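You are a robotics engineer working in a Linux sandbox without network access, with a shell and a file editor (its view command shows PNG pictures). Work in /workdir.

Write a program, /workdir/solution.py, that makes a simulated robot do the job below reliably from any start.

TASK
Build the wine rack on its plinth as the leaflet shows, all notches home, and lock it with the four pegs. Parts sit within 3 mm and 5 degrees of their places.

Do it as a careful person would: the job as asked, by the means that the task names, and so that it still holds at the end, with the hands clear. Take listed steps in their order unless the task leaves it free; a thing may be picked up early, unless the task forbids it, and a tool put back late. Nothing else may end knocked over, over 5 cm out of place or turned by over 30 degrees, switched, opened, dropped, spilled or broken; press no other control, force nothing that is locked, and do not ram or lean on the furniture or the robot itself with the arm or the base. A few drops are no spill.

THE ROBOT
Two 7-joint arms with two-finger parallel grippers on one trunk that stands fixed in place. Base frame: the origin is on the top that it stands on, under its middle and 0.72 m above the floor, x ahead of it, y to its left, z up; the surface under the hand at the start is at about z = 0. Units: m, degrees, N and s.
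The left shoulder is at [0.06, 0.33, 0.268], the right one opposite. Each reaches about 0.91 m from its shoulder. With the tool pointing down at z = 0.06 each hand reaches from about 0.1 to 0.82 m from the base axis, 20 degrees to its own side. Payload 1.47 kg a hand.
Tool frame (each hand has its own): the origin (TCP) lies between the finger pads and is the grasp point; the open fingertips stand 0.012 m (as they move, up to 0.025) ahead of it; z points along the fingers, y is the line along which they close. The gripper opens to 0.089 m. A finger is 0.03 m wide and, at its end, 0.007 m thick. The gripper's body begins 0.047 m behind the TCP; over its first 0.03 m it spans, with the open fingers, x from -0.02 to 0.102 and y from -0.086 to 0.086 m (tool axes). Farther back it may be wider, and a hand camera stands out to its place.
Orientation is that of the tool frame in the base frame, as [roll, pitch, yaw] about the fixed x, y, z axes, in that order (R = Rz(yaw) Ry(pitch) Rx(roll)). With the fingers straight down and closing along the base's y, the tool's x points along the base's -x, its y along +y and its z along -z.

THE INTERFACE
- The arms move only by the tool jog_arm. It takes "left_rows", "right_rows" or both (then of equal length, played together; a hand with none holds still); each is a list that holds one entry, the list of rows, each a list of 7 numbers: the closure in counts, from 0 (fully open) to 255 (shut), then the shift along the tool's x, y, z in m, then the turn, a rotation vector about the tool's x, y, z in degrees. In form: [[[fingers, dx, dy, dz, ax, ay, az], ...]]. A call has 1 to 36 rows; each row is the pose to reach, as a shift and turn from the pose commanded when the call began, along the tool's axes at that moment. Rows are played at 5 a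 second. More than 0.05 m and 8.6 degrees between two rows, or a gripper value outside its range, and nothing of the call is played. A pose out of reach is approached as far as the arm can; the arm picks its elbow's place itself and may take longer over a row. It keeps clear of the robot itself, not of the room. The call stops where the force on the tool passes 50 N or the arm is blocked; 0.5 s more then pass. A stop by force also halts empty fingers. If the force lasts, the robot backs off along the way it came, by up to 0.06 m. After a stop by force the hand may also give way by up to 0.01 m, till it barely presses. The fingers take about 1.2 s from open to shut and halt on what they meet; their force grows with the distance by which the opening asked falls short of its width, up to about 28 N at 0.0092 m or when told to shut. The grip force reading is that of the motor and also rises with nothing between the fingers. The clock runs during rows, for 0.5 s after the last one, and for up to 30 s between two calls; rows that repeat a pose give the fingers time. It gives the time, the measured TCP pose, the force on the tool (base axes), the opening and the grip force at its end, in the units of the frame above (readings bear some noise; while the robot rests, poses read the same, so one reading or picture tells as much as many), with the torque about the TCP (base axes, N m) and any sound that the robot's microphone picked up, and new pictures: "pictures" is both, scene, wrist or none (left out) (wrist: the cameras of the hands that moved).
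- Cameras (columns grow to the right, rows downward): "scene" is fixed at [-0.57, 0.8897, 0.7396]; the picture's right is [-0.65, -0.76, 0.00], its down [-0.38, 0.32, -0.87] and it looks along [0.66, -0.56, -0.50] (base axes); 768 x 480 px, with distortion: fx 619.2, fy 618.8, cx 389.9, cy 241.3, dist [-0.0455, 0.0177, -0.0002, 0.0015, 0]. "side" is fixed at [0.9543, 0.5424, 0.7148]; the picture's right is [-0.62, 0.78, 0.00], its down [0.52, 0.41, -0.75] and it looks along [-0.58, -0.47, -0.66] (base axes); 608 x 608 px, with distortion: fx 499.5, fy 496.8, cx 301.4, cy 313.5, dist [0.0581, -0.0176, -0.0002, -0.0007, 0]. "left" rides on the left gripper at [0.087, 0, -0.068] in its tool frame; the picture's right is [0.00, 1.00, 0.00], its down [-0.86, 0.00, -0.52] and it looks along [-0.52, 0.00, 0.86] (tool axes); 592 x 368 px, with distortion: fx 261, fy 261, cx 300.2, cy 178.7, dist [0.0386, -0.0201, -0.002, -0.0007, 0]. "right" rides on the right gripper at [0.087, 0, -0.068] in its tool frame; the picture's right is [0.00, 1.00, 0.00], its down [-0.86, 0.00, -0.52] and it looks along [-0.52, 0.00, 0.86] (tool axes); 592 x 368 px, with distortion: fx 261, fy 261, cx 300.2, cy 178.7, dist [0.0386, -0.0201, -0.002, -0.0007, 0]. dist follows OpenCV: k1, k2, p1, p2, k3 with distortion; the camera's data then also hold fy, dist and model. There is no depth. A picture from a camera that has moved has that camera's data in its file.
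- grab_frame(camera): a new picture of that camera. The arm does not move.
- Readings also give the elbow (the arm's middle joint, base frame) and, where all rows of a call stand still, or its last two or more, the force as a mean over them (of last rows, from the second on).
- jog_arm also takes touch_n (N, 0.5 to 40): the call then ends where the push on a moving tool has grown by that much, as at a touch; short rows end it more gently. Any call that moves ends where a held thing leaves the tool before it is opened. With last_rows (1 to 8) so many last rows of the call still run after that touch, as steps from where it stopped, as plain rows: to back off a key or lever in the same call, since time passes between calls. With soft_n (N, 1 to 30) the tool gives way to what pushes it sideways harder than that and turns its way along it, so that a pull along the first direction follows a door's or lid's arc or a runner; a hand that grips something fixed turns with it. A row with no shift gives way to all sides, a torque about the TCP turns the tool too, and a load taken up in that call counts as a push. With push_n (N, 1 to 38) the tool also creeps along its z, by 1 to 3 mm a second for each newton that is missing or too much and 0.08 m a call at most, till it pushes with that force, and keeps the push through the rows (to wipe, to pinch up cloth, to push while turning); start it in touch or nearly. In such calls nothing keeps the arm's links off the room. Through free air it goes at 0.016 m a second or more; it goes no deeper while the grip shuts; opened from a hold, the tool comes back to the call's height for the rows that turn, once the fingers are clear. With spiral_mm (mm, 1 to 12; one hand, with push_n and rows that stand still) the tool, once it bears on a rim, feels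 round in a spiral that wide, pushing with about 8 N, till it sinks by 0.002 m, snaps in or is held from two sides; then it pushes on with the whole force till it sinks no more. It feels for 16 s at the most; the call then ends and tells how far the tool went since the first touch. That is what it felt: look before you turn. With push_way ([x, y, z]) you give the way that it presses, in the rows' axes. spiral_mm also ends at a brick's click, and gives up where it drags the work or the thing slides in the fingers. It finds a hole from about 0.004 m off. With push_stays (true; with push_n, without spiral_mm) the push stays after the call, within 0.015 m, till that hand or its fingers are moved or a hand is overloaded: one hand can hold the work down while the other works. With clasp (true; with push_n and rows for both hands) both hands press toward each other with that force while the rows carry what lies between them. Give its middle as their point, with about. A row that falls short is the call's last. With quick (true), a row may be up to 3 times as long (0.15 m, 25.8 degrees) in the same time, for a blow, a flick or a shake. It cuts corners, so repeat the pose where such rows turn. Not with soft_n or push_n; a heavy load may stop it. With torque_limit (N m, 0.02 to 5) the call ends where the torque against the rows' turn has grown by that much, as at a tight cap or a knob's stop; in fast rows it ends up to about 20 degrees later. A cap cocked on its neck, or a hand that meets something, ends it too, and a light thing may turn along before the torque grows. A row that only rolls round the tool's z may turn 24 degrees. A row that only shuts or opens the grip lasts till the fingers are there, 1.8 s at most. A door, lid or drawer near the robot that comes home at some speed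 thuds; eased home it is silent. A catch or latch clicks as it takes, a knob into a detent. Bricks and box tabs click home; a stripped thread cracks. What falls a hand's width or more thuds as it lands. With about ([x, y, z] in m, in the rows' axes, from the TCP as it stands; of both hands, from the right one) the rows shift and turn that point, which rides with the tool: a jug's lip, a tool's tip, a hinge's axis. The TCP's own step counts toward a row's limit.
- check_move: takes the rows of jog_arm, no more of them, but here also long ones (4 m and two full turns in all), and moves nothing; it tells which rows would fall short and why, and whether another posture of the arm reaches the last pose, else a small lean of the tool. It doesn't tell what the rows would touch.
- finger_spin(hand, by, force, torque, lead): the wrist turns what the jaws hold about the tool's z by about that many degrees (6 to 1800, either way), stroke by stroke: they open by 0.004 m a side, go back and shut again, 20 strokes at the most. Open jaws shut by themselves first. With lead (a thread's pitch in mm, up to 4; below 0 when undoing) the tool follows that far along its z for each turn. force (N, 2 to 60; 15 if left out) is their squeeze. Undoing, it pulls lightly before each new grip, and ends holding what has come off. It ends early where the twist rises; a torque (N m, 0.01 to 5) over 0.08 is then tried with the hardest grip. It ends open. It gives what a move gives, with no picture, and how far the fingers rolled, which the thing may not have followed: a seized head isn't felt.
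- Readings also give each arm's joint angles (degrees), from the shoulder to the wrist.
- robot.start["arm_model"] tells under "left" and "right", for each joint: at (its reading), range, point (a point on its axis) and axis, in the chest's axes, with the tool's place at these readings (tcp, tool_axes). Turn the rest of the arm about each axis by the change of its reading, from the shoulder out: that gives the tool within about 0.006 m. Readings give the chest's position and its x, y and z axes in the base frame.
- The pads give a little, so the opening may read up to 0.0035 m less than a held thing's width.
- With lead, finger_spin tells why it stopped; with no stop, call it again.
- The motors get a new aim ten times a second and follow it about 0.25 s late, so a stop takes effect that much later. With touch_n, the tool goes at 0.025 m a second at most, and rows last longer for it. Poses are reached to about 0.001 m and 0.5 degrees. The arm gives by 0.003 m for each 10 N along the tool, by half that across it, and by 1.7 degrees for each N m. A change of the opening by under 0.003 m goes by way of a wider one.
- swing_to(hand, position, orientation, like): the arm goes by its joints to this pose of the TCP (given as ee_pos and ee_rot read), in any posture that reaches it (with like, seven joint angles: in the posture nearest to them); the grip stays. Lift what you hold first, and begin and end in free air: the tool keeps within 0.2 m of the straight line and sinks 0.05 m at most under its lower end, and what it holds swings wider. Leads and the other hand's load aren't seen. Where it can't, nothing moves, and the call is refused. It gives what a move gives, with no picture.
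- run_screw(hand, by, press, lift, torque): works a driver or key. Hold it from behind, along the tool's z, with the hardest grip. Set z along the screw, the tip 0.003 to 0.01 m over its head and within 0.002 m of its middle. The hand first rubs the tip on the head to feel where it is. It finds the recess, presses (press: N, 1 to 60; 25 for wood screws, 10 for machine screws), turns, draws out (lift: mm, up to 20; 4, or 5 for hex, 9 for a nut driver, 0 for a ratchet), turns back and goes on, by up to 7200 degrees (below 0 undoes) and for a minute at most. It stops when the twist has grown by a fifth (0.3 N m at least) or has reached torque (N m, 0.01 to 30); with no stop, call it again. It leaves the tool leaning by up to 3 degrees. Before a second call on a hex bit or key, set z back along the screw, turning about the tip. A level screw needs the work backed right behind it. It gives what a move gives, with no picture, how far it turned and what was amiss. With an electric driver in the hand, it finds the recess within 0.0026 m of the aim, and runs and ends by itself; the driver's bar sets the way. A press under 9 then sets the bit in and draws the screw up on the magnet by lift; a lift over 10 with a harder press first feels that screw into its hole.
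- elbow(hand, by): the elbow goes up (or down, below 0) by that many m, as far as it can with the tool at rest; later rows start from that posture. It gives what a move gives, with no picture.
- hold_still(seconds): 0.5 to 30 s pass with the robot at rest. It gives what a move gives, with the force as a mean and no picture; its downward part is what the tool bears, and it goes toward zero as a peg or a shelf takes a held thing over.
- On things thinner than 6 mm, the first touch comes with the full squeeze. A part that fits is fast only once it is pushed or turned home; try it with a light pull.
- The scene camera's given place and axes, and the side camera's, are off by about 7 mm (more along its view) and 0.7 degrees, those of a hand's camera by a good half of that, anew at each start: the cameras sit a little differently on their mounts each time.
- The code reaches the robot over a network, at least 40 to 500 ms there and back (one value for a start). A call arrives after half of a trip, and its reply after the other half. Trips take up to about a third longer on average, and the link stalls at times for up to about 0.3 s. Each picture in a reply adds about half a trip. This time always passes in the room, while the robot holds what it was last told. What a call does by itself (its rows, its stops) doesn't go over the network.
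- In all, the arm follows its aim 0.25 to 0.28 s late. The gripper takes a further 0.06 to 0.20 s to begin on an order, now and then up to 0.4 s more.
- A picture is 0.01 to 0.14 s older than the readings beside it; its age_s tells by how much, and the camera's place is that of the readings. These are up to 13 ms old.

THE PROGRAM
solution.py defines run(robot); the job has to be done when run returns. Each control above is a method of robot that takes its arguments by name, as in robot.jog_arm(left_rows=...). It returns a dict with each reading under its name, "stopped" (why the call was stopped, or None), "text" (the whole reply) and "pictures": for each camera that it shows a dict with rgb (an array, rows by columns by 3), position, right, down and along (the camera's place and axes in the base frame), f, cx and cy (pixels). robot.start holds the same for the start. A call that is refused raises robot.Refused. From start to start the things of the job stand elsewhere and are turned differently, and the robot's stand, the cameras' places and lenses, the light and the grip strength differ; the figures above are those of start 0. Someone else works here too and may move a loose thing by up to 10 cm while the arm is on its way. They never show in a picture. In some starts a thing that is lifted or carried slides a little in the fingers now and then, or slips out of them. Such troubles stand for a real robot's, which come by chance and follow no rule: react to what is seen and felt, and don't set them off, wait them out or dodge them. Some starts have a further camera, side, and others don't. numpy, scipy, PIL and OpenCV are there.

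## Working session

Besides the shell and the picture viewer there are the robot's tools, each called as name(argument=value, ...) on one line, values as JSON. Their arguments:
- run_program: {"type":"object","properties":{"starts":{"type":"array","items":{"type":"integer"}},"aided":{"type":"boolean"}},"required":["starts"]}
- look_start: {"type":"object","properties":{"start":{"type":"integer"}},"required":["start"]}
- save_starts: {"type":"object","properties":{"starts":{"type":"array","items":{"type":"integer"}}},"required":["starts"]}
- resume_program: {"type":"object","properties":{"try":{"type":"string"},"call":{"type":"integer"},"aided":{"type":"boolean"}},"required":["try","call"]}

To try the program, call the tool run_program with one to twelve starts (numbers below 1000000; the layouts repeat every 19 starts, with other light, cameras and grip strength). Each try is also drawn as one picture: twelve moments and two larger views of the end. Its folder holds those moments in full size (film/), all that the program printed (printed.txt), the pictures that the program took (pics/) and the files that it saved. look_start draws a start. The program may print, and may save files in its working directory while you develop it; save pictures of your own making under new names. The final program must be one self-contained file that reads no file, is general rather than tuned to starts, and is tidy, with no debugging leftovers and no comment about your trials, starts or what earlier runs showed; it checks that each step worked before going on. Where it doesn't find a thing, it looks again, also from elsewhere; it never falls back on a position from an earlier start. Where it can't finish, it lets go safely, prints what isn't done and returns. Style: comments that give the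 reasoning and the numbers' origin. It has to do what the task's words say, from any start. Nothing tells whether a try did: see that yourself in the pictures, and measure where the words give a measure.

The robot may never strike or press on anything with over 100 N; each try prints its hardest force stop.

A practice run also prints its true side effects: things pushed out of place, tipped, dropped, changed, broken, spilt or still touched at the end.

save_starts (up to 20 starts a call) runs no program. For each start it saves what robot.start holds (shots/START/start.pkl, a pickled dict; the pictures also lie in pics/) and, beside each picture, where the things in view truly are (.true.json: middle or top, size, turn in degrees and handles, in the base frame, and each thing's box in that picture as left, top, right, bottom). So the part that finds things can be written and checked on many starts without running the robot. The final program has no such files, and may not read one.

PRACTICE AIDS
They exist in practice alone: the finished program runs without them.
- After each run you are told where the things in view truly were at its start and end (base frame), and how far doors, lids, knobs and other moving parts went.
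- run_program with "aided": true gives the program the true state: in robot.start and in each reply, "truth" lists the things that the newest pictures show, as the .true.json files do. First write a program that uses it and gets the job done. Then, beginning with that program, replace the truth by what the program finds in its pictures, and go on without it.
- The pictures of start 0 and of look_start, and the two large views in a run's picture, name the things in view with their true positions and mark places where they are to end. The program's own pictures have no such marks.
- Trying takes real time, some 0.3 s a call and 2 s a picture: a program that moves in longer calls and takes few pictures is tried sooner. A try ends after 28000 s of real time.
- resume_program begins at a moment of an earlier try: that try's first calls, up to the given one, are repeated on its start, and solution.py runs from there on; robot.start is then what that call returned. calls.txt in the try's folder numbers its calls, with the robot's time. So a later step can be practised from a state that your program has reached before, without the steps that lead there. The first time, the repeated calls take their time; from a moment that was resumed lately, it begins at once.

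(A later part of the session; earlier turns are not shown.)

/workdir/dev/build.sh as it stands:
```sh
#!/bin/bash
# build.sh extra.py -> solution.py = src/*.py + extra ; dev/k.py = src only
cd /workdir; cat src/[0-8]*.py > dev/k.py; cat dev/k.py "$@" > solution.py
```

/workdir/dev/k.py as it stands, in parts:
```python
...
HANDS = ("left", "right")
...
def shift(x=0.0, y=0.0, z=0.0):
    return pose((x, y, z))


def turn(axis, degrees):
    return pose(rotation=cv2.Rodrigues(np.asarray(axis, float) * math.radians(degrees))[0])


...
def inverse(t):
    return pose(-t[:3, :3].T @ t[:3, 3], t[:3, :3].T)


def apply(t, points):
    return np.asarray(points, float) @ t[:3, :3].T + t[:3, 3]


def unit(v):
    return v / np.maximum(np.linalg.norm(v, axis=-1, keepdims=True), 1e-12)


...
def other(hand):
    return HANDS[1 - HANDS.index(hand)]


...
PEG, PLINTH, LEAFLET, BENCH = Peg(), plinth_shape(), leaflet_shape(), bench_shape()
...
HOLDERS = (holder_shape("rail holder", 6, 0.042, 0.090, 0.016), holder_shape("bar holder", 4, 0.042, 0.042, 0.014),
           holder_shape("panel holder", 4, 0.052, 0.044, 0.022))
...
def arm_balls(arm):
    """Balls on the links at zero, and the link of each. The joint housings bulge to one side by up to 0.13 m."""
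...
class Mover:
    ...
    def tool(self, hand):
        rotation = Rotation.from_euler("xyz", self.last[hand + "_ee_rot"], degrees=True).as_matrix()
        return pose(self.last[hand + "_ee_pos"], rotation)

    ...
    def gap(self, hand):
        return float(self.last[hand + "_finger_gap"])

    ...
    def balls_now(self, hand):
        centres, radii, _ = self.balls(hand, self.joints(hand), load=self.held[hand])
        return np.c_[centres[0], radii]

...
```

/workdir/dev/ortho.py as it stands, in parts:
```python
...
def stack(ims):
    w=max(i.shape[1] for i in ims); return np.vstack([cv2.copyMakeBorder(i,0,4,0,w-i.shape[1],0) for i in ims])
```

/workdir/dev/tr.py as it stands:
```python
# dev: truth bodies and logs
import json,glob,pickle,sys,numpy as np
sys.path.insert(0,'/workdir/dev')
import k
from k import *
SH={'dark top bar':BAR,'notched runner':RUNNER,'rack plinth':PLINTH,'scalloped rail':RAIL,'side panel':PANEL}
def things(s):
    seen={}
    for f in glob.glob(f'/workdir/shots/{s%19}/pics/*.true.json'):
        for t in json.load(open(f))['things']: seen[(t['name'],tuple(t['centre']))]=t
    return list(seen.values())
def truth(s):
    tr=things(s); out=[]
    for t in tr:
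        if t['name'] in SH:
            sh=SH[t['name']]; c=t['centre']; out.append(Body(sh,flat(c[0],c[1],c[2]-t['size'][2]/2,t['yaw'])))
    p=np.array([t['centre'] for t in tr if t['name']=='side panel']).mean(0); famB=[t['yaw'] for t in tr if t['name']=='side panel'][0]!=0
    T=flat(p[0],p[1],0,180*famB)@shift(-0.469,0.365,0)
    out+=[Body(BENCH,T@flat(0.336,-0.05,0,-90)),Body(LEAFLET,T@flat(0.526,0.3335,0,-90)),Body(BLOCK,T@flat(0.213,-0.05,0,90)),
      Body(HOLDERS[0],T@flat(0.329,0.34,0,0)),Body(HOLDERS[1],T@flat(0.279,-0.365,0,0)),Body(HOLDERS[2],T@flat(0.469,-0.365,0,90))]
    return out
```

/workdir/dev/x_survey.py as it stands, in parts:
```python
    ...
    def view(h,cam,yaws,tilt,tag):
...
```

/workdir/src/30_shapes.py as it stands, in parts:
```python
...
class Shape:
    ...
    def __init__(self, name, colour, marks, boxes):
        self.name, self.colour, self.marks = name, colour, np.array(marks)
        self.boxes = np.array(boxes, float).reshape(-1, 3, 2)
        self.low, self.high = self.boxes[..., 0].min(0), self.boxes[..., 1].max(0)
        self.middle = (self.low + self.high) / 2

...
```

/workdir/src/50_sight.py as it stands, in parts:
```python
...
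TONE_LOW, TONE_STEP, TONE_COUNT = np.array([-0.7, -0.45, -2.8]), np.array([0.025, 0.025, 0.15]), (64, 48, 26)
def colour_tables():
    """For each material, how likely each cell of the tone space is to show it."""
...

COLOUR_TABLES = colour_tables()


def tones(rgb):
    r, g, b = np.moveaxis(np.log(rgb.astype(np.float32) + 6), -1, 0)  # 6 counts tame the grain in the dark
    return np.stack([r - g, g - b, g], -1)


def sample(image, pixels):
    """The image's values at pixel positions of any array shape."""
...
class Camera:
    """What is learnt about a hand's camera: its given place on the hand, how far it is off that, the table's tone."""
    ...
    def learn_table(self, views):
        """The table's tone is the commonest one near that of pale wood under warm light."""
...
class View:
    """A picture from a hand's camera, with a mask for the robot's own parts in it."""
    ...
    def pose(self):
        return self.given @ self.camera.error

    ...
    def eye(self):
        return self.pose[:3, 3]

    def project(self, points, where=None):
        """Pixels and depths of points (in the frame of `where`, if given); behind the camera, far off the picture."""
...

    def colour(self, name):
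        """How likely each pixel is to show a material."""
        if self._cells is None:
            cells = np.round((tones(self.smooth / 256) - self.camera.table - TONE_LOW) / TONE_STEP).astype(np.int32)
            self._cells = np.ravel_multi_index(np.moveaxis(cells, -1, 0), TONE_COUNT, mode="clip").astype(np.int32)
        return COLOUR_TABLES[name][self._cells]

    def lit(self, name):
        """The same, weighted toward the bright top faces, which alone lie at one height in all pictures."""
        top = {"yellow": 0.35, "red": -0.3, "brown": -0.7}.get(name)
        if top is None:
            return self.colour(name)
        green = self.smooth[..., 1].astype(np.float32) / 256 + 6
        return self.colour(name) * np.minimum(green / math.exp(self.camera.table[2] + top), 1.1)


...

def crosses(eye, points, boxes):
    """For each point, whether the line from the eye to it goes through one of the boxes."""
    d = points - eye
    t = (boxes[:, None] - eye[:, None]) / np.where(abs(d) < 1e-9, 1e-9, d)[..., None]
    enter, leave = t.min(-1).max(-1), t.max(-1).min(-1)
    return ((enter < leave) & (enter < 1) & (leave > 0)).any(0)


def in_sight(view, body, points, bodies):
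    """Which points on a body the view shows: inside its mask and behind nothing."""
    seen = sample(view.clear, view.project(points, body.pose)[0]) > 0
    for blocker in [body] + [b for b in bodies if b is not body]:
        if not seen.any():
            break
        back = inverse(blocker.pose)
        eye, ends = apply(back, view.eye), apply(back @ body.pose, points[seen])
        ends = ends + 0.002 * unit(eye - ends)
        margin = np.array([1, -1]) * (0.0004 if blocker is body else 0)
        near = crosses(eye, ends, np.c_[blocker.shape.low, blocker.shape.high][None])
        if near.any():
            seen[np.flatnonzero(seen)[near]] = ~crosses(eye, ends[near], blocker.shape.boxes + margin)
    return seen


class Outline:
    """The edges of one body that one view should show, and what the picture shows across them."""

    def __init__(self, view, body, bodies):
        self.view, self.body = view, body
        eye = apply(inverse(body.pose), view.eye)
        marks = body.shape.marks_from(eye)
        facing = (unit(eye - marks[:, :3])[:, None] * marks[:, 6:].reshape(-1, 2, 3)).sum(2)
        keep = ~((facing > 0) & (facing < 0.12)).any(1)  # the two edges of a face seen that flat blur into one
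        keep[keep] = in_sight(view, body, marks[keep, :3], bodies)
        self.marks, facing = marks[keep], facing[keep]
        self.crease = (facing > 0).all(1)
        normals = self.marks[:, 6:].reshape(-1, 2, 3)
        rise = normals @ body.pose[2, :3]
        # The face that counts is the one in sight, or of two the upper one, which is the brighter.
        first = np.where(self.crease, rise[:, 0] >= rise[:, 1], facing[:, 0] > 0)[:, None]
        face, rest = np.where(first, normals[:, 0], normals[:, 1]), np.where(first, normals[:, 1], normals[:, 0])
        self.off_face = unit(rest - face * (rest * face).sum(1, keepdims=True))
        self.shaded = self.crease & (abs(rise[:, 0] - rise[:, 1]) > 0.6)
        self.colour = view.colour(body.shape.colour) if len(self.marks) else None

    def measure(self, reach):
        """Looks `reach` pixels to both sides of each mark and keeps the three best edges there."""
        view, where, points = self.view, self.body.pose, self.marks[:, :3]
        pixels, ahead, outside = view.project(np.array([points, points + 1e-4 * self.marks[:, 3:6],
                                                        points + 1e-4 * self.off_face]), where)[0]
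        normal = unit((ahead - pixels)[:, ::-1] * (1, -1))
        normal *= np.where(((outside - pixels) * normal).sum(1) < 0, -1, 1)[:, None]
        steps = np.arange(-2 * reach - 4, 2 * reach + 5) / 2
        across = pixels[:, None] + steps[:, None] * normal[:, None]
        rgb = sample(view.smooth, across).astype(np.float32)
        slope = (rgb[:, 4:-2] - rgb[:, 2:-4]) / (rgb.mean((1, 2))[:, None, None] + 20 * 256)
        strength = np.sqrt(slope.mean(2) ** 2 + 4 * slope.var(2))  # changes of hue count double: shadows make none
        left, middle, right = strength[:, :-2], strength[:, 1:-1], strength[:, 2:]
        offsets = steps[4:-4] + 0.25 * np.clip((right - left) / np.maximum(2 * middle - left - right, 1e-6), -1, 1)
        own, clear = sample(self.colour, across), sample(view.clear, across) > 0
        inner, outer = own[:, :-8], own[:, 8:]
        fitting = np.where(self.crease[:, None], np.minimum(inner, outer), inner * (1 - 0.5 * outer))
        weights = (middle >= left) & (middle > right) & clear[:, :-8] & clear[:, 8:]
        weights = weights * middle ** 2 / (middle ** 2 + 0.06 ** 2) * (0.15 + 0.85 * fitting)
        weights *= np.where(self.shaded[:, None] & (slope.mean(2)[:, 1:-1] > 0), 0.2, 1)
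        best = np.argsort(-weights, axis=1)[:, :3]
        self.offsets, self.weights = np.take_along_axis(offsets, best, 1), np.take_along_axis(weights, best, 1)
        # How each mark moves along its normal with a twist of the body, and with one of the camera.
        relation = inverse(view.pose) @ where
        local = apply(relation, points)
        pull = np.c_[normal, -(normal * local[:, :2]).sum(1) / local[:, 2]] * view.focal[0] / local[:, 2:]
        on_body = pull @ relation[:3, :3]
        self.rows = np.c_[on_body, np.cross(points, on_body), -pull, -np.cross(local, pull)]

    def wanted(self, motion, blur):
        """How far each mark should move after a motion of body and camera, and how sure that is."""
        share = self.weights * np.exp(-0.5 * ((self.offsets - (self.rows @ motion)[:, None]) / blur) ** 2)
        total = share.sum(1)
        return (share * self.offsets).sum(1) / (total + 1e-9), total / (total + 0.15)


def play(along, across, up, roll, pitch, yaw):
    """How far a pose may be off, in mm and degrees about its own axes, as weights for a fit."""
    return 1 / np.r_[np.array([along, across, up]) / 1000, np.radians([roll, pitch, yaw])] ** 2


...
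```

```bash
cd /workdir && dev/build.sh /dev/null && cat >> dev/tr.py <<'E'
class Fake:
    Refused=RuntimeError
    def __init__(s,start): s.start=start
def mover(s,cls=None): return (cls or Mover)(Fake(pickle.load(open(f'/workdir/shots/{s%19}/start.pkl','rb'))))
def load(s,files=None):
    m=mover(s); cams={h:Camera() for h in HANDS}; views=[]
    for f in files or [f'/workdir/runs/006_start{s}/log.pkl']:
      for l in pickle.load(open(f,'rb')):
        h,r,p=l[:3]; m.last=r; n=len(m.arm_balls[h][1])
        v=View(p,cams[h],m.tool(h),m.gap(h),np.vstack([m.fixed,m.balls_now(other(h)),m.balls_now(h)[:n-6]])); v.hand=h; v.tag=l[3] if len(l)>3 else ''; v.rgb=p['rgb']; views.append(v)
    for h in HANDS:
        vs=[v for v in views if v.hand==h]
        if vs: cams[h].learn_table(vs)
    return m,cams,views
def show(v,bodies,sc=2,allb=None,mask=True):
    im=cv2.resize(v.rgb[...,::-1] if hasattr(v,'rgb') else (v.smooth>>8).astype(np.uint8)[...,::-1],None,fx=sc,fy=sc,interpolation=cv2.INTER_CUBIC)
    if mask:
        cs=cv2.findContours(cv2.resize(v.clear,None,fx=sc,fy=sc,interpolation=0),cv2.RETR_LIST,cv2.CHAIN_APPROX_NONE)[0]; cv2.drawContours(im,cs,-1,(255,100,0),1)
    for b in bodies:
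        o=Outline(v,b,allb or bodies)
        if len(o.marks)<1: continue
        o.measure(3); w,sure=o.wanted(np.zeros(12),0.7)
        for p,s_ in zip(v.project(o.marks[:,:3],b.pose)[0],sure):
            cv2.circle(im,tuple(int(x) for x in ((p+0.5)*sc-0.5)*16),12 if sc<3 else 20,(0,255,0) if s_>0.5 else (255,0,255),-1,cv2.LINE_AA,4)
    return im
def sheet(ims,cols,out='/workdir/v/a.png'):
    h=max(i.shape[0] for i in ims); w=max(i.shape[1] for i in ims)
    ims=[cv2.copyMakeBorder(i,0,h-i.shape[0],0,w-i.shape[1],0) for i in ims]
    while len(ims)%cols: ims.append(ims[0]*0)
    cv2.imwrite(out,np.vstack([np.hstack(ims[k:k+cols]) for k in range(0,len(ims),cols)]))
def desc(T):
    e=Rotation.from_matrix(T[:3,:3]).as_euler('xyz',degrees=True); return '(%.1f %.1f %.1f | %.2f %.2f %.2f)'%(*T[:3,3]*1000,*e)
E
cat > /tmp/a.py <<'E'
import sys,time; sys.path.insert(0,'/workdir/dev')
from tr import *
for s in map(int,sys.argv[1:]):
    t=time.time(); m,cams,views=load(s); B=truth(s); t1=time.time()
    pl=[b for b in B if b.shape is PLINTH]
    FL=play(20,20,0.2,0.1,0.1,5)
    print(fit({b:(b.pose,FL) for b in pl},views,B,10,True).values(),[desc(c.error) for c in cams.values()],desc(pl[0].pose),[c.table.round(2) for c in cams.values()])
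    T0={b:b.pose for b in B}
    for it in range(2):
        r=fit({b:(b.pose,FL if b.shape.colour in('grey','table','white') or b.shape is PLINTH else play(10,10,2,1,2,3)) for b in B},views,B,5,True)
        print([desc(c.error) for c in cams.values()],time.time()-t1,t1-t)
    for b in B: print('  ',b.shape.name,desc(b.pose),desc(inverse(T0[b])@b.pose),'%.2f %d'%r[b])
sheet([show(v,B,1.6) for v in views[2:8]],2)
E
rm -f v/a.png; python /tmp/a.py 0
```

```text
dict_values([(0.7168425012372299, 597)]) ['(-1.9 -0.2 3.1 | 0.20 -0.26 -0.08)', '(-0.3 5.1 -2.7 | -0.03 -0.04 -0.10)'] (379.4 -29.8 0.5 | -0.05 0.01 -89.86) [array([0.23, 0.26, 4.67], dtype=float32), array([0.21, 0.24, 4.79], dtype=float32)]
['(-2.3 1.8 4.6 | 0.34 -0.19 -0.16)', '(0.3 3.2 -1.4 | -0.22 -0.13 -0.18)'] 3.9092204570770264 0.18249201774597168
['(-2.3 1.7 4.7 | 0.33 -0.19 -0.16)', '(0.2 3.1 -1.4 | -0.23 -0.13 -0.18)'] 6.893355369567871 0.18249201774597168
   plinth (379.4 -29.7 -0.0 | -0.06 0.03 -89.81) (-0.1 -0.0 -0.5 | -0.01 0.01 0.05) 0.72 596
   runner (55.7 -162.5 -0.1 | -1.46 -0.08 -90.89) (-0.5 -1.3 -0.1 | -1.46 -0.08 0.11) 0.74 300
   runner (331.2 -563.8 0.5 | 0.82 0.23 157.63) (0.8 0.1 0.5 | 0.82 0.23 -0.37) 0.70 211
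   rail (178.6 304.2 -0.3 | -1.42 -0.13 -89.19) (-0.3 -1.4 -0.3 | -1.42 -0.13 -0.19) 0.72 834
   rail (265.1 340.1 5.8 | -0.16 -0.03 -89.97) (-0.1 -0.9 -0.2 | -0.16 -0.03 0.03) 0.74 816
   side panel (468.6 -287.2 6.1 | -0.23 0.02 -0.03) (-0.4 -0.2 0.1 | -0.23 0.02 -0.03) 0.72 470
   side panel (468.6 -338.2 6.3 | 0.24 -0.04 0.04) (-0.4 0.8 0.3 | 0.24 -0.04 0.04) 0.69 327
   rail (307.1 340.2 5.9 | -0.51 -0.01 -89.98) (-0.2 -0.9 -0.1 | -0.51 -0.01 0.02) 0.74 931
   rail (349.1 340.2 5.8 | -0.34 -0.02 -89.97) (-0.2 -0.9 -0.2 | -0.34 -0.02 0.03) 0.73 1045
   side panel (468.8 -389.8 6.4 | 0.46 -0.04 0.15) (-0.2 1.2 0.4 | 0.46 -0.04 0.15) 0.71 257
   side panel (468.6 -442.7 6.4 | 0.02 -0.07 0.04) (-0.4 0.3 0.4 | 0.02 -0.07 0.04) 0.68 201
   rail (391.3 340.2 5.8 | -0.12 -0.02 -89.99) (-0.2 -0.7 -0.2 | -0.12 -0.02 0.01) 0.72 1104
   rail (433.4 340.2 5.8 | 0.03 -0.01 -89.98) (-0.2 -0.6 -0.2 | 0.03 -0.01 0.02) 0.72 985
   top bar (299.5 -365.0 6.7 | -0.08 -0.11 -89.97) (-0.0 -0.5 0.7 | -0.08 -0.11 0.03) 0.73 309
   top bar (341.7 -364.9 6.5 | 0.33 -0.13 -89.96) (-0.1 -0.3 0.5 | 0.33 -0.13 0.04) 0.71 329
   bench (335.3 -49.8 0.2 | -0.03 -0.03 -89.95) (-0.2 -0.7 0.2 | -0.03 -0.03 0.05) 0.78 160
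   leaflet (526.1 333.9 -0.0 | 0.34 0.10 -90.82) (-0.4 0.1 -0.0 | 0.34 0.10 -0.82) 0.66 158
   peg block (213.4 -49.8 0.1 | -0.01 0.02 90.02) (0.2 -0.4 0.1 | -0.01 0.02 0.02) 0.74 273
   rail holder (329.6 341.3 0.3 | 0.38 -0.04 0.01) (0.6 1.3 0.3 | 0.38 -0.04 0.01) 0.36 648
   bar holder (279.0 -364.9 0.0 | 0.02 -0.07 0.09) (0.0 0.1 0.0 | 0.02 -0.07 0.09) 0.58 359
   panel holder (469.6 -369.1 -0.1 | -0.01 -0.00 90.33) (-4.1 -0.6 -0.1 | -0.01 -0.00 0.33) 0.43 157
```

View /workdir/v/a.png

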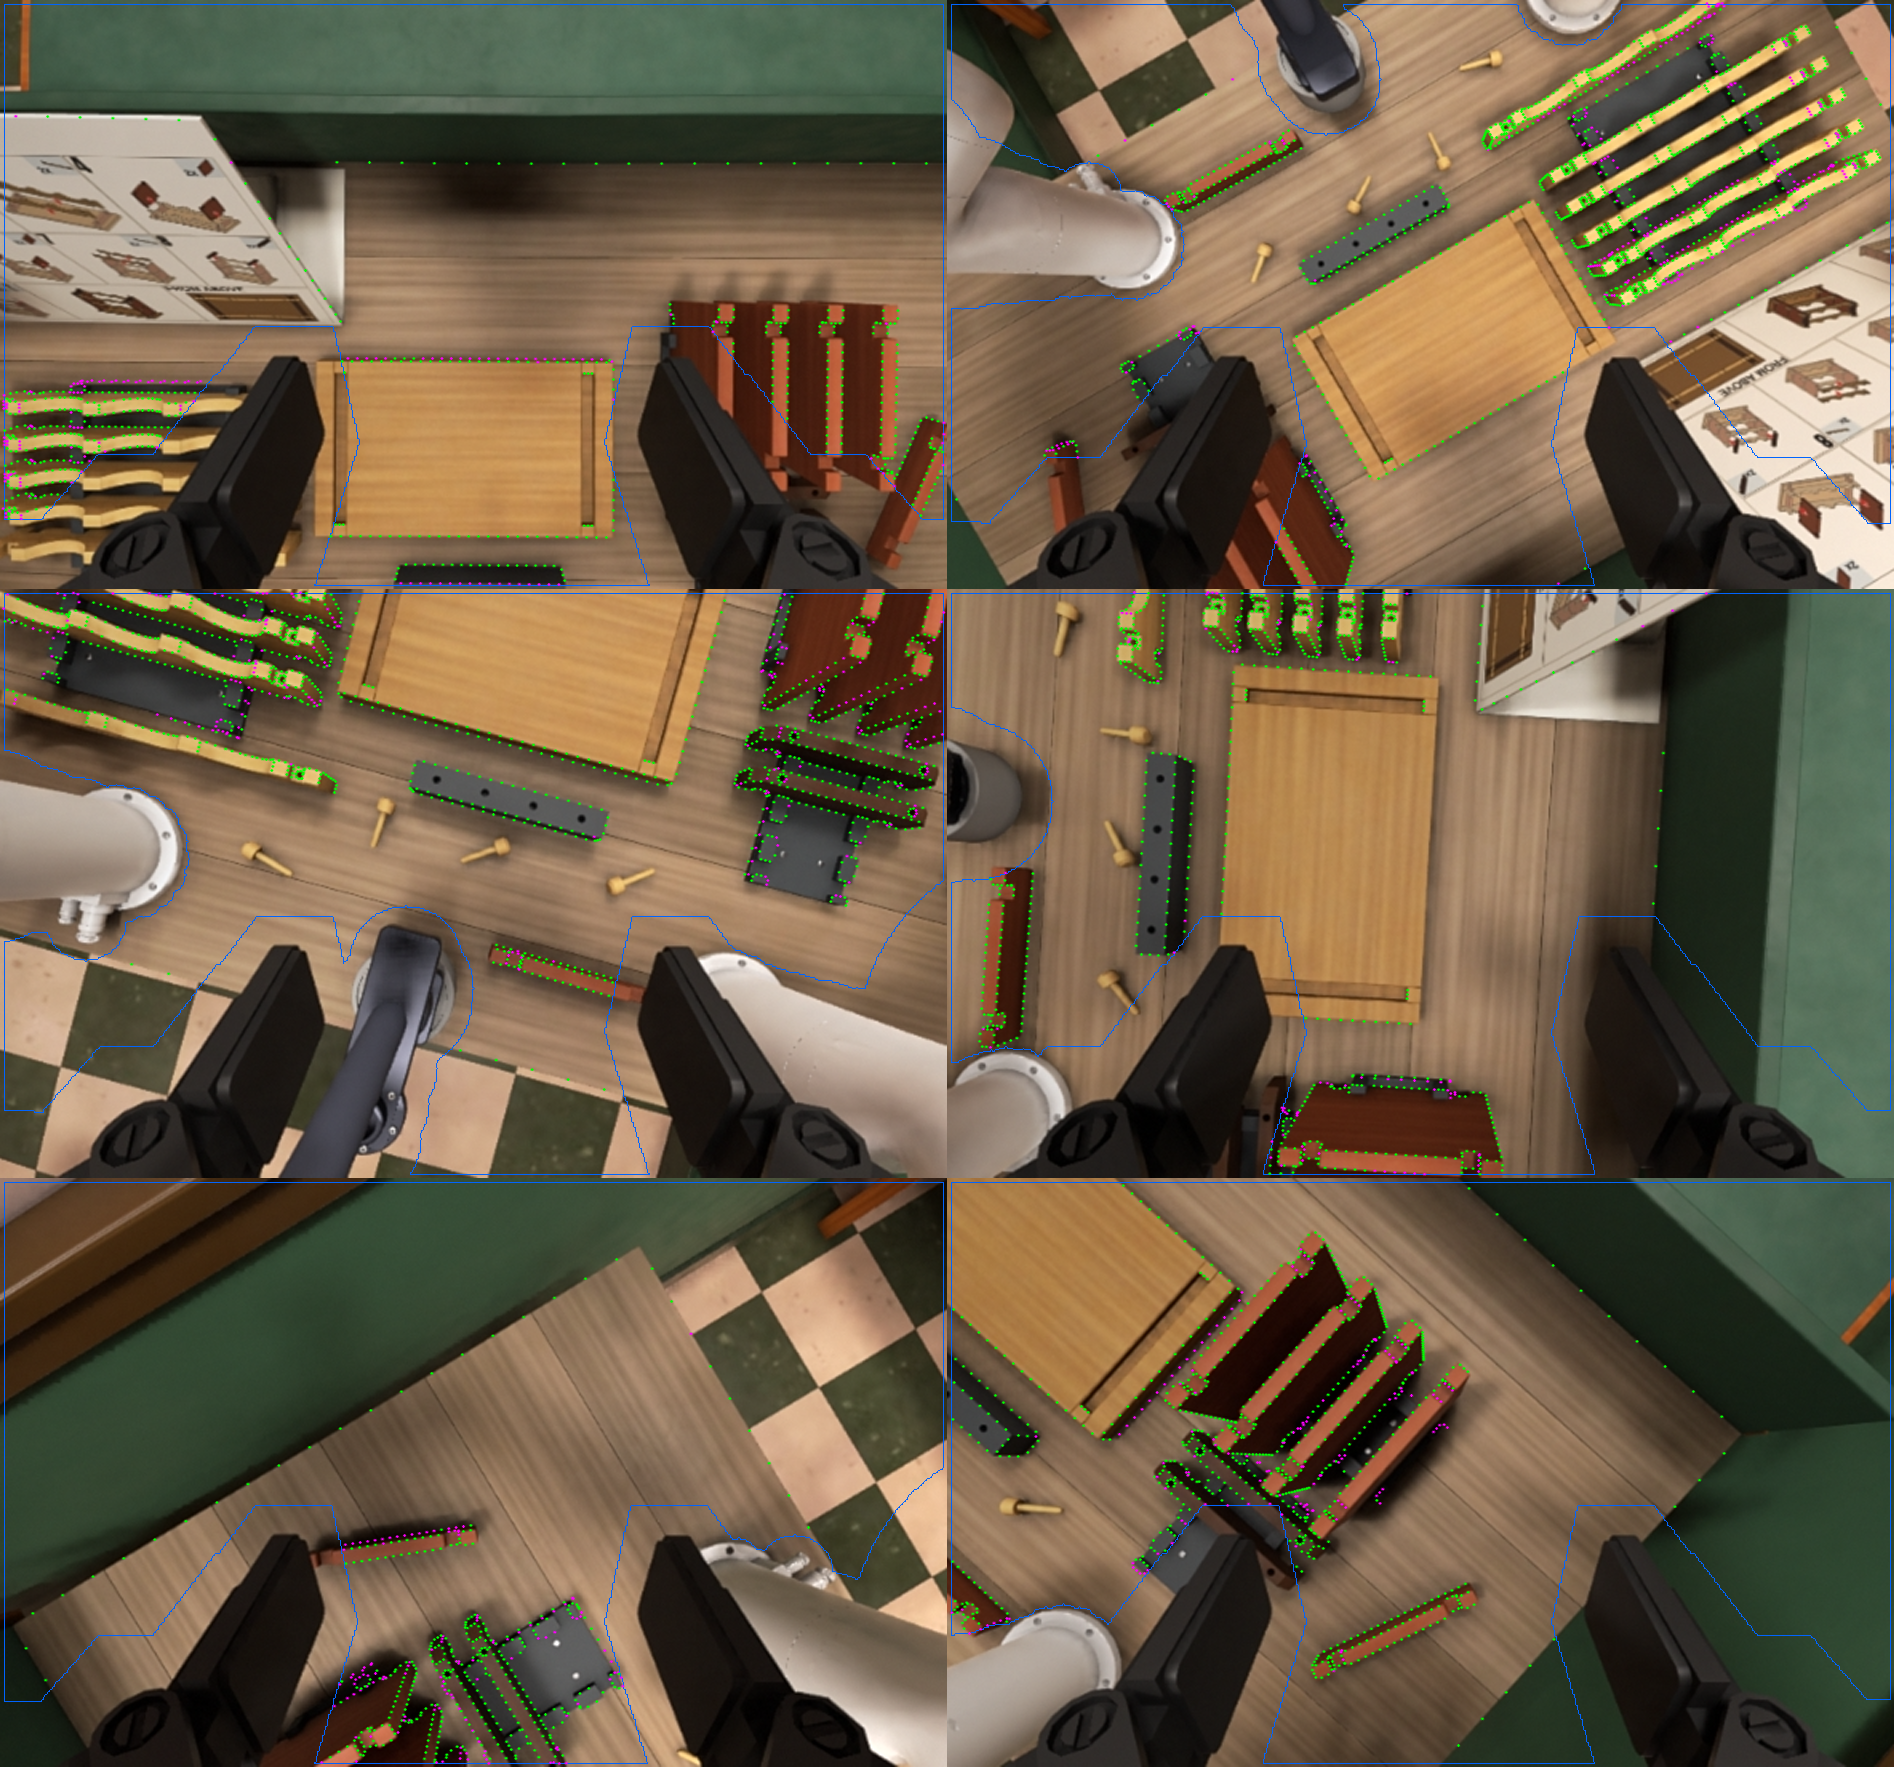

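```bash
cd /workdir && cat > /tmp/a.py <<'E'
import sys,time,copy; sys.path.insert(0,'/workdir/dev')
from tr import *
s=0
m,cams,views=load(s,['runs/006_start0/log.pkl','runs/005_start0/log.pkl','runs/003_start0/log.pkl','runs/004_start0/log.pkl']); B=truth(s)
views=[v for v in views if 'grip' not in v.tag]
pl=[b for b in B if b.shape is PLINTH]
FL=play(20,20,0.2,0.1,0.1,5)
fit({b:(b.pose,FL) for b in pl},views,B,10,True)
T0={b:b.pose for b in B}
G=[b for b in B if b.shape not in HOLDERS+(LEAFLET,BENCH)]
import cProfile,pstats
pr=cProfile.Profile(); pr.enable()
for it in range(2):
    r=fit({b:(b.pose,FL if b.shape.colour in('grey','table','white') or b.shape is PLINTH else play(10,10,2,1,2,3)) for b in G},views,B,5,True)
    print([desc(c.error) for c in cams.values()])
pr.disable(); pstats.Stats(pr).sort_stats('tottime').print_stats(8)
for b in G: print('  ',b.shape.name,desc(b.pose),'%.2f %d'%r[b])
print({h:(np.degrees(x[:3]).round(2),(x[3:]*1000).round(1)) for h,x in pickle.load(open('dev/cal0.pkl','rb')).items()})
pickle.dump(([(b.shape.name,b.pose) for b in B],{h:c.error for h,c in cams.items()}),open('dev/fit0.pkl','wb'))
for v in views:
    c=v.camera; v.camera=copy.copy(c); P0=v.pose
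    r=fit({b:(b.pose,play(*[1e-3]*6)) for b in G},[v],B,3,True)
    n=sum(x[1] for x in r.values()); d=v.pose@inverse(P0); look=P0[:3,3]+P0[:3,2]*(P0[2,3]-0.03)/-P0[2,2]
    print(v.hand,v.tag,P0[:3,3].round(2),n,desc(inverse(P0)@v.pose),'at target',((apply(d,look)-look)*1000).round(1)); v.camera=c
E
python /tmp/a.py 0 | cut -c1-170
```

```text
['(-1.9 1.3 4.8 | 0.31 -0.22 -0.16)', '(0.1 2.6 -1.2 | -0.28 -0.11 -0.18)']
['(-1.9 1.3 4.8 | 0.30 -0.22 -0.16)', '(0.1 2.6 -1.2 | -0.28 -0.11 -0.18)']
         5490487 function calls in 30.104 seconds

   Ordered by: internal time
   List reduced from 160 to 8 due to restriction <8>

   ncalls  tottime  percall  cumtime  percall filename:lineno(function)
   483318    5.087    0.000    5.087    0.000 {method 'reduce' of 'numpy.ufunc' objects}
     2108    4.801    0.002    4.973    0.002 /workdir/dev/k.py:804(colour)
    50074    2.271    0.000    6.148    0.000 /workdir/dev/k.py:822(crosses)
     4288    1.777    0.000   15.071    0.004 /workdir/dev/k.py:830(in_sight)
     3066    1.504    0.000    5.981    0.002 /workdir/dev/k.py:867(measure)
   104476    1.049    0.000    1.104    0.000 /workdir/dev/k.py:42(apply)
     7354    0.885    0.000    1.461    0.000 /workdir/dev/k.py:778(project)


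   plinth (379.4 -29.7 -0.4 | -0.17 0.07 -89.79) 0.69 2892
   runner (56.0 -162.5 0.2 | -1.51 0.14 -91.02) 0.74 1095
   runner (331.2 -563.8 0.0 | 0.83 -0.00 157.58) 0.73 1329
   rail (179.1 304.3 -0.2 | -0.89 -0.09 -89.17) 0.73 4000
   rail (265.3 340.1 5.8 | -0.38 -0.10 -89.96) 0.73 3699
   side panel (468.6 -287.2 5.9 | -0.26 0.03 -0.04) 0.71 2117
   side panel (468.6 -338.6 6.0 | 0.06 0.00 -0.03) 0.66 1543
   rail (307.1 340.1 5.6 | -0.55 -0.10 -89.99) 0.74 3634
   rail (349.4 340.1 5.5 | -0.22 -0.09 -90.01) 0.72 3637
   side panel (468.7 -390.6 6.1 | -0.00 -0.03 -0.05) 0.67 1397
   side panel (468.7 -443.0 6.1 | -0.10 0.02 -0.11) 0.68 1212
   rail (391.5 340.1 5.6 | -0.19 -0.07 -90.02) 0.72 3651
   rail (433.9 340.1 5.5 | 0.41 -0.07 -90.03) 0.72 3926
   top bar (299.5 -364.8 6.2 | -0.35 -0.02 -90.00) 0.72 1755
   top bar (341.6 -364.8 6.1 | -0.06 0.02 -90.00) 0.72 1636
   peg block (213.4 -49.8 0.3 | 0.10 -0.01 90.03) 0.80 1356
{'left': (array([ 0.18, -0.22, -0.17]), array([-1.7, -0.1,  5.2])), 'right': (array([-0.28, -0.1 , -0.2 ]), array([-0.2,  2.5, -1. ]))}
left a [0.5  0.28 0.52] 1224 (1.4 -1.4 -2.9 | -0.22 -0.27 0.01) at target [ 1.1 -0.5  2.9]
left b [0.58 0.05 0.51] 895 (0.7 0.3 0.1 | 0.04 -0.05 0.04) at target [-0.1 -0.2 -0.1]
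right b [ 0.58 -0.05  0.52] 633 (1.4 0.1 -0.0 | 0.03 -0.12 0.05) at target [ 0.2 -0.4  0. ]
right c [ 0.3  -0.02  0.55] 1258 (0.4 0.6 0.2 | 0.06 -0.03 0.01) at target [ 0.2  0.1 -0.2]
right g2 [ 0.14 -0.04  0.45] 1075 (1.3 -1.1 -1.0 | -0.19 -0.13 -0.02) at target [-0.2 -0.4  1. ]
right g3 [ 0.49 -0.05  0.45] 697 (-0.0 0.1 -0.3 | 0.02 0.01 -0.00) at target [0.  0.1 0.3]
right g4 [ 0.2  -0.59  0.45] 341 (-1.4 1.3 -0.5 | 0.16 0.13 -0.10) at target [ 0.4 -0.1  0.5]
right g5 [ 0.48 -0.47  0.45] 783 (0.5 0.8 -0.5 | 0.08 -0.00 0.03) at target [ 0.2 -0.5  0.5]
left g0 [0.28 0.54 0.45] 1072 (-2.2 0.3 0.5 | 0.02 0.21 0.02) at target [ 0.1  0.8 -0.4]
left g1 [0.48 0.4  0.44] 959 (-0.4 -0.3 -0.8 | -0.03 0.09 0.02) at target [ 0.3 -0.   0.8]
right g2 [ 0.14 -0.04  0.45] 1090 (0.9 -1.2 -1.0 | -0.18 -0.09 -0.02) at target [-0.1 -0.3  1. ]
right g3 [ 0.49 -0.05  0.45] 703 (0.1 0.1 -0.2 | 0.01 0.03 -0.00) at target [ 0.3 -0.   0.2]
right g4 [ 0.2  -0.59  0.45] 333 (-1.3 1.5 -0.2 | 0.17 0.15 -0.11) at target [0.3 0.1 0.2]
right g5 [ 0.48 -0.47  0.45] 782 (0.2 0.8 -0.5 | 0.08 0.00 0.03) at target [ 0.  -0.2  0.5]
left g0 [0.28 0.54 0.44] 1073 (-2.1 0.3 0.4 | -0.02 0.19 0.03) at target [-0.1  0.8 -0.4]
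left g1 [0.48 0.4  0.44] 968 (-0.5 -0.3 -0.8 | 0.01 0.13 0.00) at target [0.5 0.2 0.8]
right  [ 0.38 -0.03  0.38] 943 (1.3 0.5 -0.1 | 0.05 -0.16 -0.02) at target [0.1 0.4 0.1]
right  [0.34 0.01 0.32] 332 (-0.0 0.4 -0.2 | 0.06 0.01 -0.03) at target [ 0.  -0.   0.2]
right  [ 0.38 -0.03  0.32] 244 (-0.3 -0.5 -0.4 | -0.09 0.12 -0.05) at target [ 0.3 -0.   0.4]
right  [0.47 0.06 0.29] 559 (0.3 0.0 0.1 | 0.03 -0.04 -0.00) at target [ 0.1  0.  -0.1]
right  [ 0.38 -0.03  0.32] 533 (-0.2 0.0 -0.3 | 0.08 -0.07 0.01) at target [0.4 0.6 0.3]
right  [ 0.38 -0.18  0.24] 164 (0.2 -0.6 0.4 | -0.14 0.04 0.03) at target [ 0.1 -0.3 -0.4]
right  [ 0.38 -0.18  0.24] 167 (0.8 1.8 0.6 | 0.31 -0.19 0.10) at target [ 0.1 -0.6 -0.6]
right  [ 0.47 -0.11  0.27] 508 (-0.2 0.8 -0.1 | 0.14 0.03 0.01) at target [-0. -0.  0.]
right  [ 0.47 -0.23  0.31] 546 (-0.3 0.1 -0.5 | 0.04 0.06 0.01) at target [-0.   0.3  0.4]
right  [ 0.3  -0.3   0.29] 552 (0.0 0.1 -0.3 | 0.05 0.04 0.00) at target [0.2 0.2 0.3]
right  [ 0.31 -0.34  0.26] 449 (-0.1 0.2 0.1 | 0.04 0.00 -0.01) at target [-0.1  0.1 -0.1]
right  [ 0.38 -0.43  0.23] 177 (-0.2 0.3 -0.1 | 0.05 0.08 0.07) at target [ 0.1 -0.1  0.2]
right  [ 0.35 -0.52  0.23] 187 (-0.1 0.2 0.4 | 0.03 0.02 0.04) at target [-0.1 -0.1 -0.4]
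right  [ 0.3  -0.28  0.35] 736 (0.1 0.2 -0.3 | 0.03 -0.00 -0.01) at target [0.  0.1 0.3]
right  [ 0.2  -0.05  0.3 ] 129 (0.2 0.4 0.2 | 0.07 -0.10 0.03) at target [-0.2 -0.1 -0.2]
right  [ 0.27 -0.05  0.21] 161 (-0.1 0.7 -0.4 | 0.15 0.02 0.01) at target [-0.   0.1  0.4]
right  [0.22 0.06 0.17] 125 (-0.1 -0.3 0.1 | -0.09 -0.07 -0.04) at target [ 0.   0.3 -0.1]
right  [0.18 0.12 0.16] 51 (-0.0 0.4 0.1 | 0.16 -0.09 0.06) at target [-0.3 -0.  -0. ]
right  [0.1  0.14 0.24] 415 (-0.3 1.0 -0.3 | 0.21 -0.00 -0.11) at target [-0.2 -0.1  0.3]
right  [0.06 0.08 0.23] 650 (-0.1 0.5 -0.2 | 0.12 -0.00 -0.04) at target [-0.1 -0.1  0.1]
right  [ 0.26 -0.29  0.35] 525 (0.1 0.1 0.1 | -0.02 -0.01 -0.04) at target [ 0.2 -0.2 -0. ]
left  [0.36 0.3  0.38] 1063 (-0.8 -0.5 -0.2 | -0.05 0.09 0.03) at target [-0.1 -0.2  0.2]
left  [0.36 0.3  0.37] 872 (0.1 -0.9 -0.2 | -0.11 0.00 0.00) at target [-0.2 -0.3  0.1]
left  [0.36 0.3  0.37] 870 (0.2 -0.9 -0.1 | -0.11 -0.00 0.00) at target [-0.2 -0.3  0.1]
left  [0.36 0.3  0.37] 870 (0.2 -0.8 -0.1 | -0.10 0.00 -0.00) at target [-0.2 -0.2  0.1]
left  [0.36 0.3  0.37] 871 (0.1 -0.9 -0.1 | -0.11 0.01 0.00) at target [-0.2 -0.3  0.1]
left  [0.27 0.42 0.24] 630 (0.0 0.6 0.1 | 0.08 -0.01 0.01) at target [ 0.1  0.2 -0.1]
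left  [0.28 0.3  0.23] 531 (-0.2 -0.9 -0.5 | -0.14 0.01 -0.03) at target [ 0.2 -0.5  0.4]
right surv0 [ 0.25 -0.05  0.52] 786 (0.6 -0.1 -0.2 | -0.01 -0.03 -0.04) at target [ 0.3 -0.1  0.2]
right surv1 [ 0.55 -0.1   0.52] 527 (0.8 1.5 -0.4 | 0.13 -0.01 0.02) at target [ 0.8 -0.1  0.4]
right surv2 [ 0.6  -0.45  0.52] 527 (0.5 0.1 0.3 | -0.02 -0.00 0.07) at target [-0.5 -0.1 -0.4]
right surv3 [ 0.3  -0.6   0.52] 403 (-0.3 -0.1 -0.2 | -0.02 0.09 0.04) at target [-0.5  0.1  0.2]
right surv4 [ 0.5  -0.3   0.52] 905 (-0.4 -0.3 -0.3 | 0.01 0.03 -0.02) at target [0.3 0.2 0.3]
right panelnotch [ 0.4 -0.2  0.2] 428 (0.3 0.3 -0.1 | 0.04 -0.05 -0.03) at target [0.1 0.  0.2]
right panel [ 0.47 -0.11  0.17] 448 (-0.3 0.4 -0.1 | 0.07 0.03 -0.06) at target [-0.2  0.1  0.1]
right barend [ 0.21 -0.44  0.12] 338 (-0.1 0.1 -0.1 | 0.08 0.01 0.00) at target [-0.1 -0.1 -0. ]
right bartop [ 0.35 -0.26  0.19] 286 (-0.6 -0.1 0.1 | -0.08 0.18 -0.05) at target [-0.1 -0.2  0. ]
right groove [ 0.43 -0.18  0.15] 99 (0.1 0.1 1.0 | -0.00 0.09 -0.04) at target [-0.4 -0.3 -0.9]
right groove2 [ 0.46 -0.13  0.14] 36 (0.1 0.8 0.3 | 0.23 -0.02 -0.14) at target [ 0.  -0.4 -0.1]
right runnernotch [ 0.36 -0.67  0.11] 98 (-0.3 0.7 -0.5 | 0.44 0.11 0.09) at target [-0.  -0.4  0.2]
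right block [ 0.22 -0.03  0.18] 132 (0.1 0.0 0.3 | 0.01 -0.03 0.01) at target [-0.1 -0.  -0.3]
right block2 [ 0.34 -0.03  0.17] 214 (0.3 0.2 -0.4 | 0.05 -0.06 -0.01) at target [ 0.3 -0.1  0.3]
left surv0 [0.25 0.05 0.51] 571 (0.3 0.2 -0.3 | -0.01 -0.01 -0.02) at target [-0.2  0.2  0.2]
left surv1 [0.55 0.1  0.51] 822 (0.4 -0.7 -1.3 | -0.08 -0.13 0.01) at target [ 0.6 -0.3  1.3]
left surv2 [0.6  0.45 0.51] 489 (-1.2 -0.4 -2.6 | 0.05 0.24 0.03) at target [1.2 0.3 2.6]
left surv3 [0.3  0.6  0.51] 733 (0.6 -3.0 0.8 | -0.29 -0.04 0.05) at target [ 0.3  0.6 -0.8]
left surv4 [0.5  0.3  0.51] 1124 (0.8 0.1 -0.6 | 0.04 -0.10 0.02) at target [0.2 0.1 0.6]
left railend [0.52 0.19 0.16] 492 (-0.0 -0.3 0.3 | -0.06 0.02 -0.01) at target [-0.  -0.  -0.3]
left railend2 [0.44 0.16 0.16] 238 (-0.1 0.4 0.2 | 0.29 0.05 0.00) at target [-0.  -0.2 -0.3]
left rails [0.45 0.34 0.26] 971 (0.1 0.6 -0.6 | 0.05 -0.09 0.05) at target [-0.1  0.3  0.7]
left railloose [0.15 0.06 0.14] 433 (-0.3 -0.0 -0.4 | -0.00 0.13 0.03) at target [-0.1 -0.3  0.3]
```

```bash
cd /workdir && python - <<'E'
import re
p='src/50_sight.py'; s=open(p).read()
a=s.index('def crosses('); b=s.index('class Outline:')
s=s[:a]+'''def crosses(eye, points, boxes):
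    """Whether the line from an eye to each point (n, 3) goes through each box (m, 3, 2), as (m, n).

    Eye and points may also be given once for each box."""
    enter, leave = 0.0, 1.0
    for axis in range(3):
        start = np.reshape(eye[..., axis], (-1, 1))
        scale = 1 / (points[..., axis] - start + 1e-12)
        a, b = (boxes[:, axis, :1] - start) * scale, (boxes[:, axis, 1:] - start) * scale
        enter, leave = np.maximum(enter, np.minimum(a, b)), np.minimum(leave, np.maximum(a, b))
    return enter < leave


def in_sight(view, body, points, bodies):
    """Which points on a body the view shows: inside its mask and behind nothing."""
    seen = sample(view.clear, view.project(points, body.pose)[0]) > 0
    if seen.any():
        blockers = [body] + [b for b in bodies if b is not body]
        poses = np.array([b.pose for b in blockers])
        ends = apply(body.pose, points[seen])
        line = np.vstack([view.eye, ends + 0.002 * unit(view.eye - ends)])  # stops short of the body's own skin
        local = (line - poses[:, None, :3, 3]) @ poses[:, :3, :3]
        near = crosses(local[:, 0], local[:, 1:], np.array([b.shape.bounds for b in blockers]))
        hidden = np.zeros(len(ends), bool)
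        for i in np.flatnonzero(near.any(1)):
            boxes = blockers[i].shape.boxes + np.array([0.0004, -0.0004]) * (i == 0)
            hidden[near[i]] |= crosses(local[i, 0], local[i, 1:][near[i]], boxes).any(0)
        seen[seen] = ~hidden
    return seen


'''+s[b:]
s=s.replace('''        self.colour = view.colour(body.shape.colour) if len(self.marks) else None
''','')
s=s.replace("own, clear = sample(self.colour, across), sample(view.clear, across) > 0","own, clear = view.colour(self.body.shape.colour, across), sample(view.clear, across) > 0")
a=s.index('    def colour(self, name):'); b=s.index('    def lit(')
s=s[:a]+'''    def colour(self, name, pixels=None):
        """How likely the given pixels, or all, are to show a material."""
        if self._cells is None:
            cells = np.round((tones(self.smooth / 256) - self.camera.table - TONE_LOW) / TONE_STEP).astype(np.int32)
            self._cells = np.ravel_multi_index(np.moveaxis(cells, -1, 0), TONE_COUNT, mode="clip").astype(np.int32)
        if pixels is None:
            return COLOUR_TABLES[name].take(self._cells)
        column, row = np.moveaxis(pixels + 0.5, -1, 0).astype(np.int32)
        return COLOUR_TABLES[name].take(self._cells.take(row * self._cells.shape[1] + column, mode="clip"))

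'''+s[b:]
s=s.replace('''        slope = (rgb[:, 4:-2] - rgb[:, 2:-4]) / (rgb.mean((1, 2))[:, None, None] + 20 * 256)
        strength = np.sqrt(slope.mean(2) ** 2 + 4 * slope.var(2))  # changes of hue count double: shadows make none
''','''        slope = (rgb[:, 4:-2] - rgb[:, 2:-4]) / (rgb[..., 1].mean(1)[:, None, None] + 20 * 256) @ OPPOSED
        strength = np.sqrt(np.einsum("nsc,nsc->ns", slope, slope))
''')
s=s.replace("(slope.mean(2)[:, 1:-1] > 0)","(slope[:, 1:-1, 0] > 0)")
s=s.replace('''COLOUR_TABLES = colour_tables()
''','''COLOUR_TABLES = colour_tables()
# Brightness and two differences of hue. These count double at an edge, since shadows make none.
OPPOSED = np.array([(1 / 3, 1 / 3, 1 / 3), (0.82, -0.82, 0), (0.47, 0.47, -0.94)], np.float32).T
''')
open(p,'w').write(s)
p='src/30_shapes.py'; s=open(p).read()
s=s.replace("self.middle = (self.low + self.high) / 2","self.middle, self.bounds = (self.low + self.high) / 2, np.c_[self.low, self.high]")
open(p,'w').write(s)
E
dev/build.sh /dev/null
cat >> dev/tr.py <<'E'
def orth(v,T,ur,vr,s=4,grid=10,gain=1.0,gam=1.0):
    U,V=np.meshgrid(np.arange(ur[0],ur[1],1/s),np.arange(vr[1],vr[0],-1/s))
    q=v.project(np.stack([U,V,0*U],-1)/1000,T)[0].astype(np.float32)
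    im=cv2.remap((v.rgb if hasattr(v,'rgb') else (v.smooth>>8).astype(np.uint8))[...,::-1].copy(),q[...,0],q[...,1],cv2.INTER_CUBIC)
    im=np.clip(255*(im/255.*gain)**gam,0,255).astype(np.uint8); ov=im.copy()
    for a in range(int(np.ceil(ur[0]/grid))*grid,ur[1],grid):
        x=int(round((a-ur[0])*s));cv2.line(ov,(x,0),(x,9999),(255,255,0),1);cv2.putText(im,str(a),(x+2,10),0,0.35,(255,255,255),1)
    for a in range(int(np.ceil(vr[0]/grid))*grid,vr[1],grid):
        y=int(round((vr[1]-a)*s));cv2.line(ov,(0,y),(9999,y),(255,255,0),1);cv2.putText(im,str(a),(2,y-2),0,0.35,(255,255,255),1)
    return cv2.addWeighted(im,0.8,ov,0.2,0)
def load0():
    m,cams,views=load(0,['runs/006_start0/log.pkl','runs/003_start0/log.pkl','runs/004_start0/log.pkl']); B=truth(0)
    P,E=pickle.load(open('/workdir/dev/fit0.pkl','rb'))
    for b,(n,T) in zip(B,P): b.pose=T
    for h in HANDS: cams[h].error=E[h]
    return m,cams,views,B
E
cat > /tmp/a.py <<'E'
import sys,time,copy; sys.path.insert(0,'/workdir/dev')
from tr import *
m,cams,views,B=load0()
for i,v in enumerate(views): print(i,v.hand[0],v.tag,v.eye.round(2),end='; ')
H=B[-3:]
ims=[]
def best(T,n):
    sc=[]
    for v in views:
        px,d=v.project(np.array([[0,0,0.01]]),T); sc.append(np.linalg.norm(v.eye-T[:3,3]) if sample(v.clear,px)[0] else 9)
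    return [views[i] for i in np.argsort(sc)[:n]]
for v in best(H[1].pose@shift(-0.04,0,0),3): ims.append(orth(v,H[1].pose@shift(0,0,0.014),(-100,100),(-70,70),3,10,1.6,0.7))
for v in best(H[0].pose@shift(-0.1,0,0),3): ims.append(orth(v,H[0].pose@shift(0,0,0.016),(-140,60),(-120,120),3,10,1.6,0.7))
for v in best(H[2].pose@shift(0.11,0,0),3): ims.append(orth(v,H[2].pose@shift(0.097,0,0)@turn(Z,90)@turn(X,90),(-100,100),(-20,70),3,10,1.6,0.7))
sheet(ims,3)
E
rm -f v/a.png; python /tmp/a.py
```

```text
0 l a [0.5  0.28 0.52]; 1 l b [0.58 0.05 0.51]; 2 r b [ 0.58 -0.05  0.52]; 3 r c [ 0.3  -0.02  0.55]; 4 r g2 [ 0.14 -0.04  0.45]; 5 r g3 [ 0.49 -0.05  0.45]; 6 r g4 [ 0.2  -0.59  0.45]; 7 r g5 [ 0.48 -0.47  0.45]; 8 l g0 [0.28 0.54 0.45]; 9 l g1 [0.48 0.4  0.44]; 10 r  [ 0.38 -0.03  0.38]; 11 r  [0.34 0.01 0.32]; 12 r  [ 0.38 -0.03  0.32]; 13 r  [0.47 0.06 0.29]; 14 r  [ 0.38 -0.03  0.32]; 15 r  [ 0.38 -0.18  0.24]; 16 r  [ 0.38 -0.18  0.24]; 17 r  [ 0.47 -0.11  0.27]; 18 r  [ 0.47 -0.23  0.31]; 19 r  [ 0.3  -0.3   0.29]; 20 r  [ 0.31 -0.34  0.26]; 21 r  [ 0.38 -0.43  0.23]; 22 r  [ 0.35 -0.52  0.23]; 23 r  [ 0.3  -0.28  0.35]; 24 r  [ 0.2  -0.05  0.3 ]; 25 r  [ 0.27 -0.05  0.21]; 26 r  [0.22 0.06 0.17]; 27 r  [0.18 0.12 0.16]; 28 r  [0.1  0.14 0.24]; 29 r  [0.06 0.08 0.23]; 30 r  [ 0.26 -0.29  0.35]; 31 l  [0.36 0.3  0.38]; 32 l  [0.36 0.3  0.37]; 33 l  [0.36 0.3  0.37]; 34 l  [0.36 0.3  0.37]; 35 l  [0.36 0.3  0.37]; 36 l  [0.27 0.42 0.24]; 37 l  [0.28 0.3  0.23]; 38 r surv0 [ 0.25 -0.05  0.52]; 39 r surv1 [ 0.55 -0.1   0.52]; 40 r surv2 [ 0.6  -0.45  0.52]; 41 r surv3 [ 0.3  -0.6   0.52]; 42 r surv4 [ 0.5  -0.3   0.52]; 43 r panelnotch [ 0.4 -0.2  0.2]; 44 r panel [ 0.47 -0.11  0.17]; 45 r barend [ 0.21 -0.44  0.12]; 46 r bartop [ 0.35 -0.26  0.19]; 47 r groove [ 0.43 -0.18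  0.15]; 48 r groove2 [ 0.46 -0.13  0.14]; 49 r runnernotch [ 0.36 -0.67  0.11]; 50 r block [ 0.22 -0.03  0.18]; 51 r block2 [ 0.34 -0.03  0.17]; 52 l surv0 [0.25 0.05 0.51]; 53 l surv1 [0.55 0.1  0.51]; 54 l surv2 [0.6  0.45 0.51]; 55 l surv3 [0.3  0.6  0.51]; 56 l surv4 [0.5  0.3  0.51]; 57 l railend [0.52 0.19 0.16]; 58 l railend2 [0.44 0.16 0.16]; 59 l rails [0.45 0.34 0.26]; 60 l railloose [0.15 0.06 0.14]; 61 l grip0 [0.4  0.21 0.4 ]; 62 l grip1 [0.4  0.21 0.4 ]; 63 l grip2 [0.4  0.21 0.4 ]; 64 l grip3 [0.4  0.21 0.4 ]; 
```

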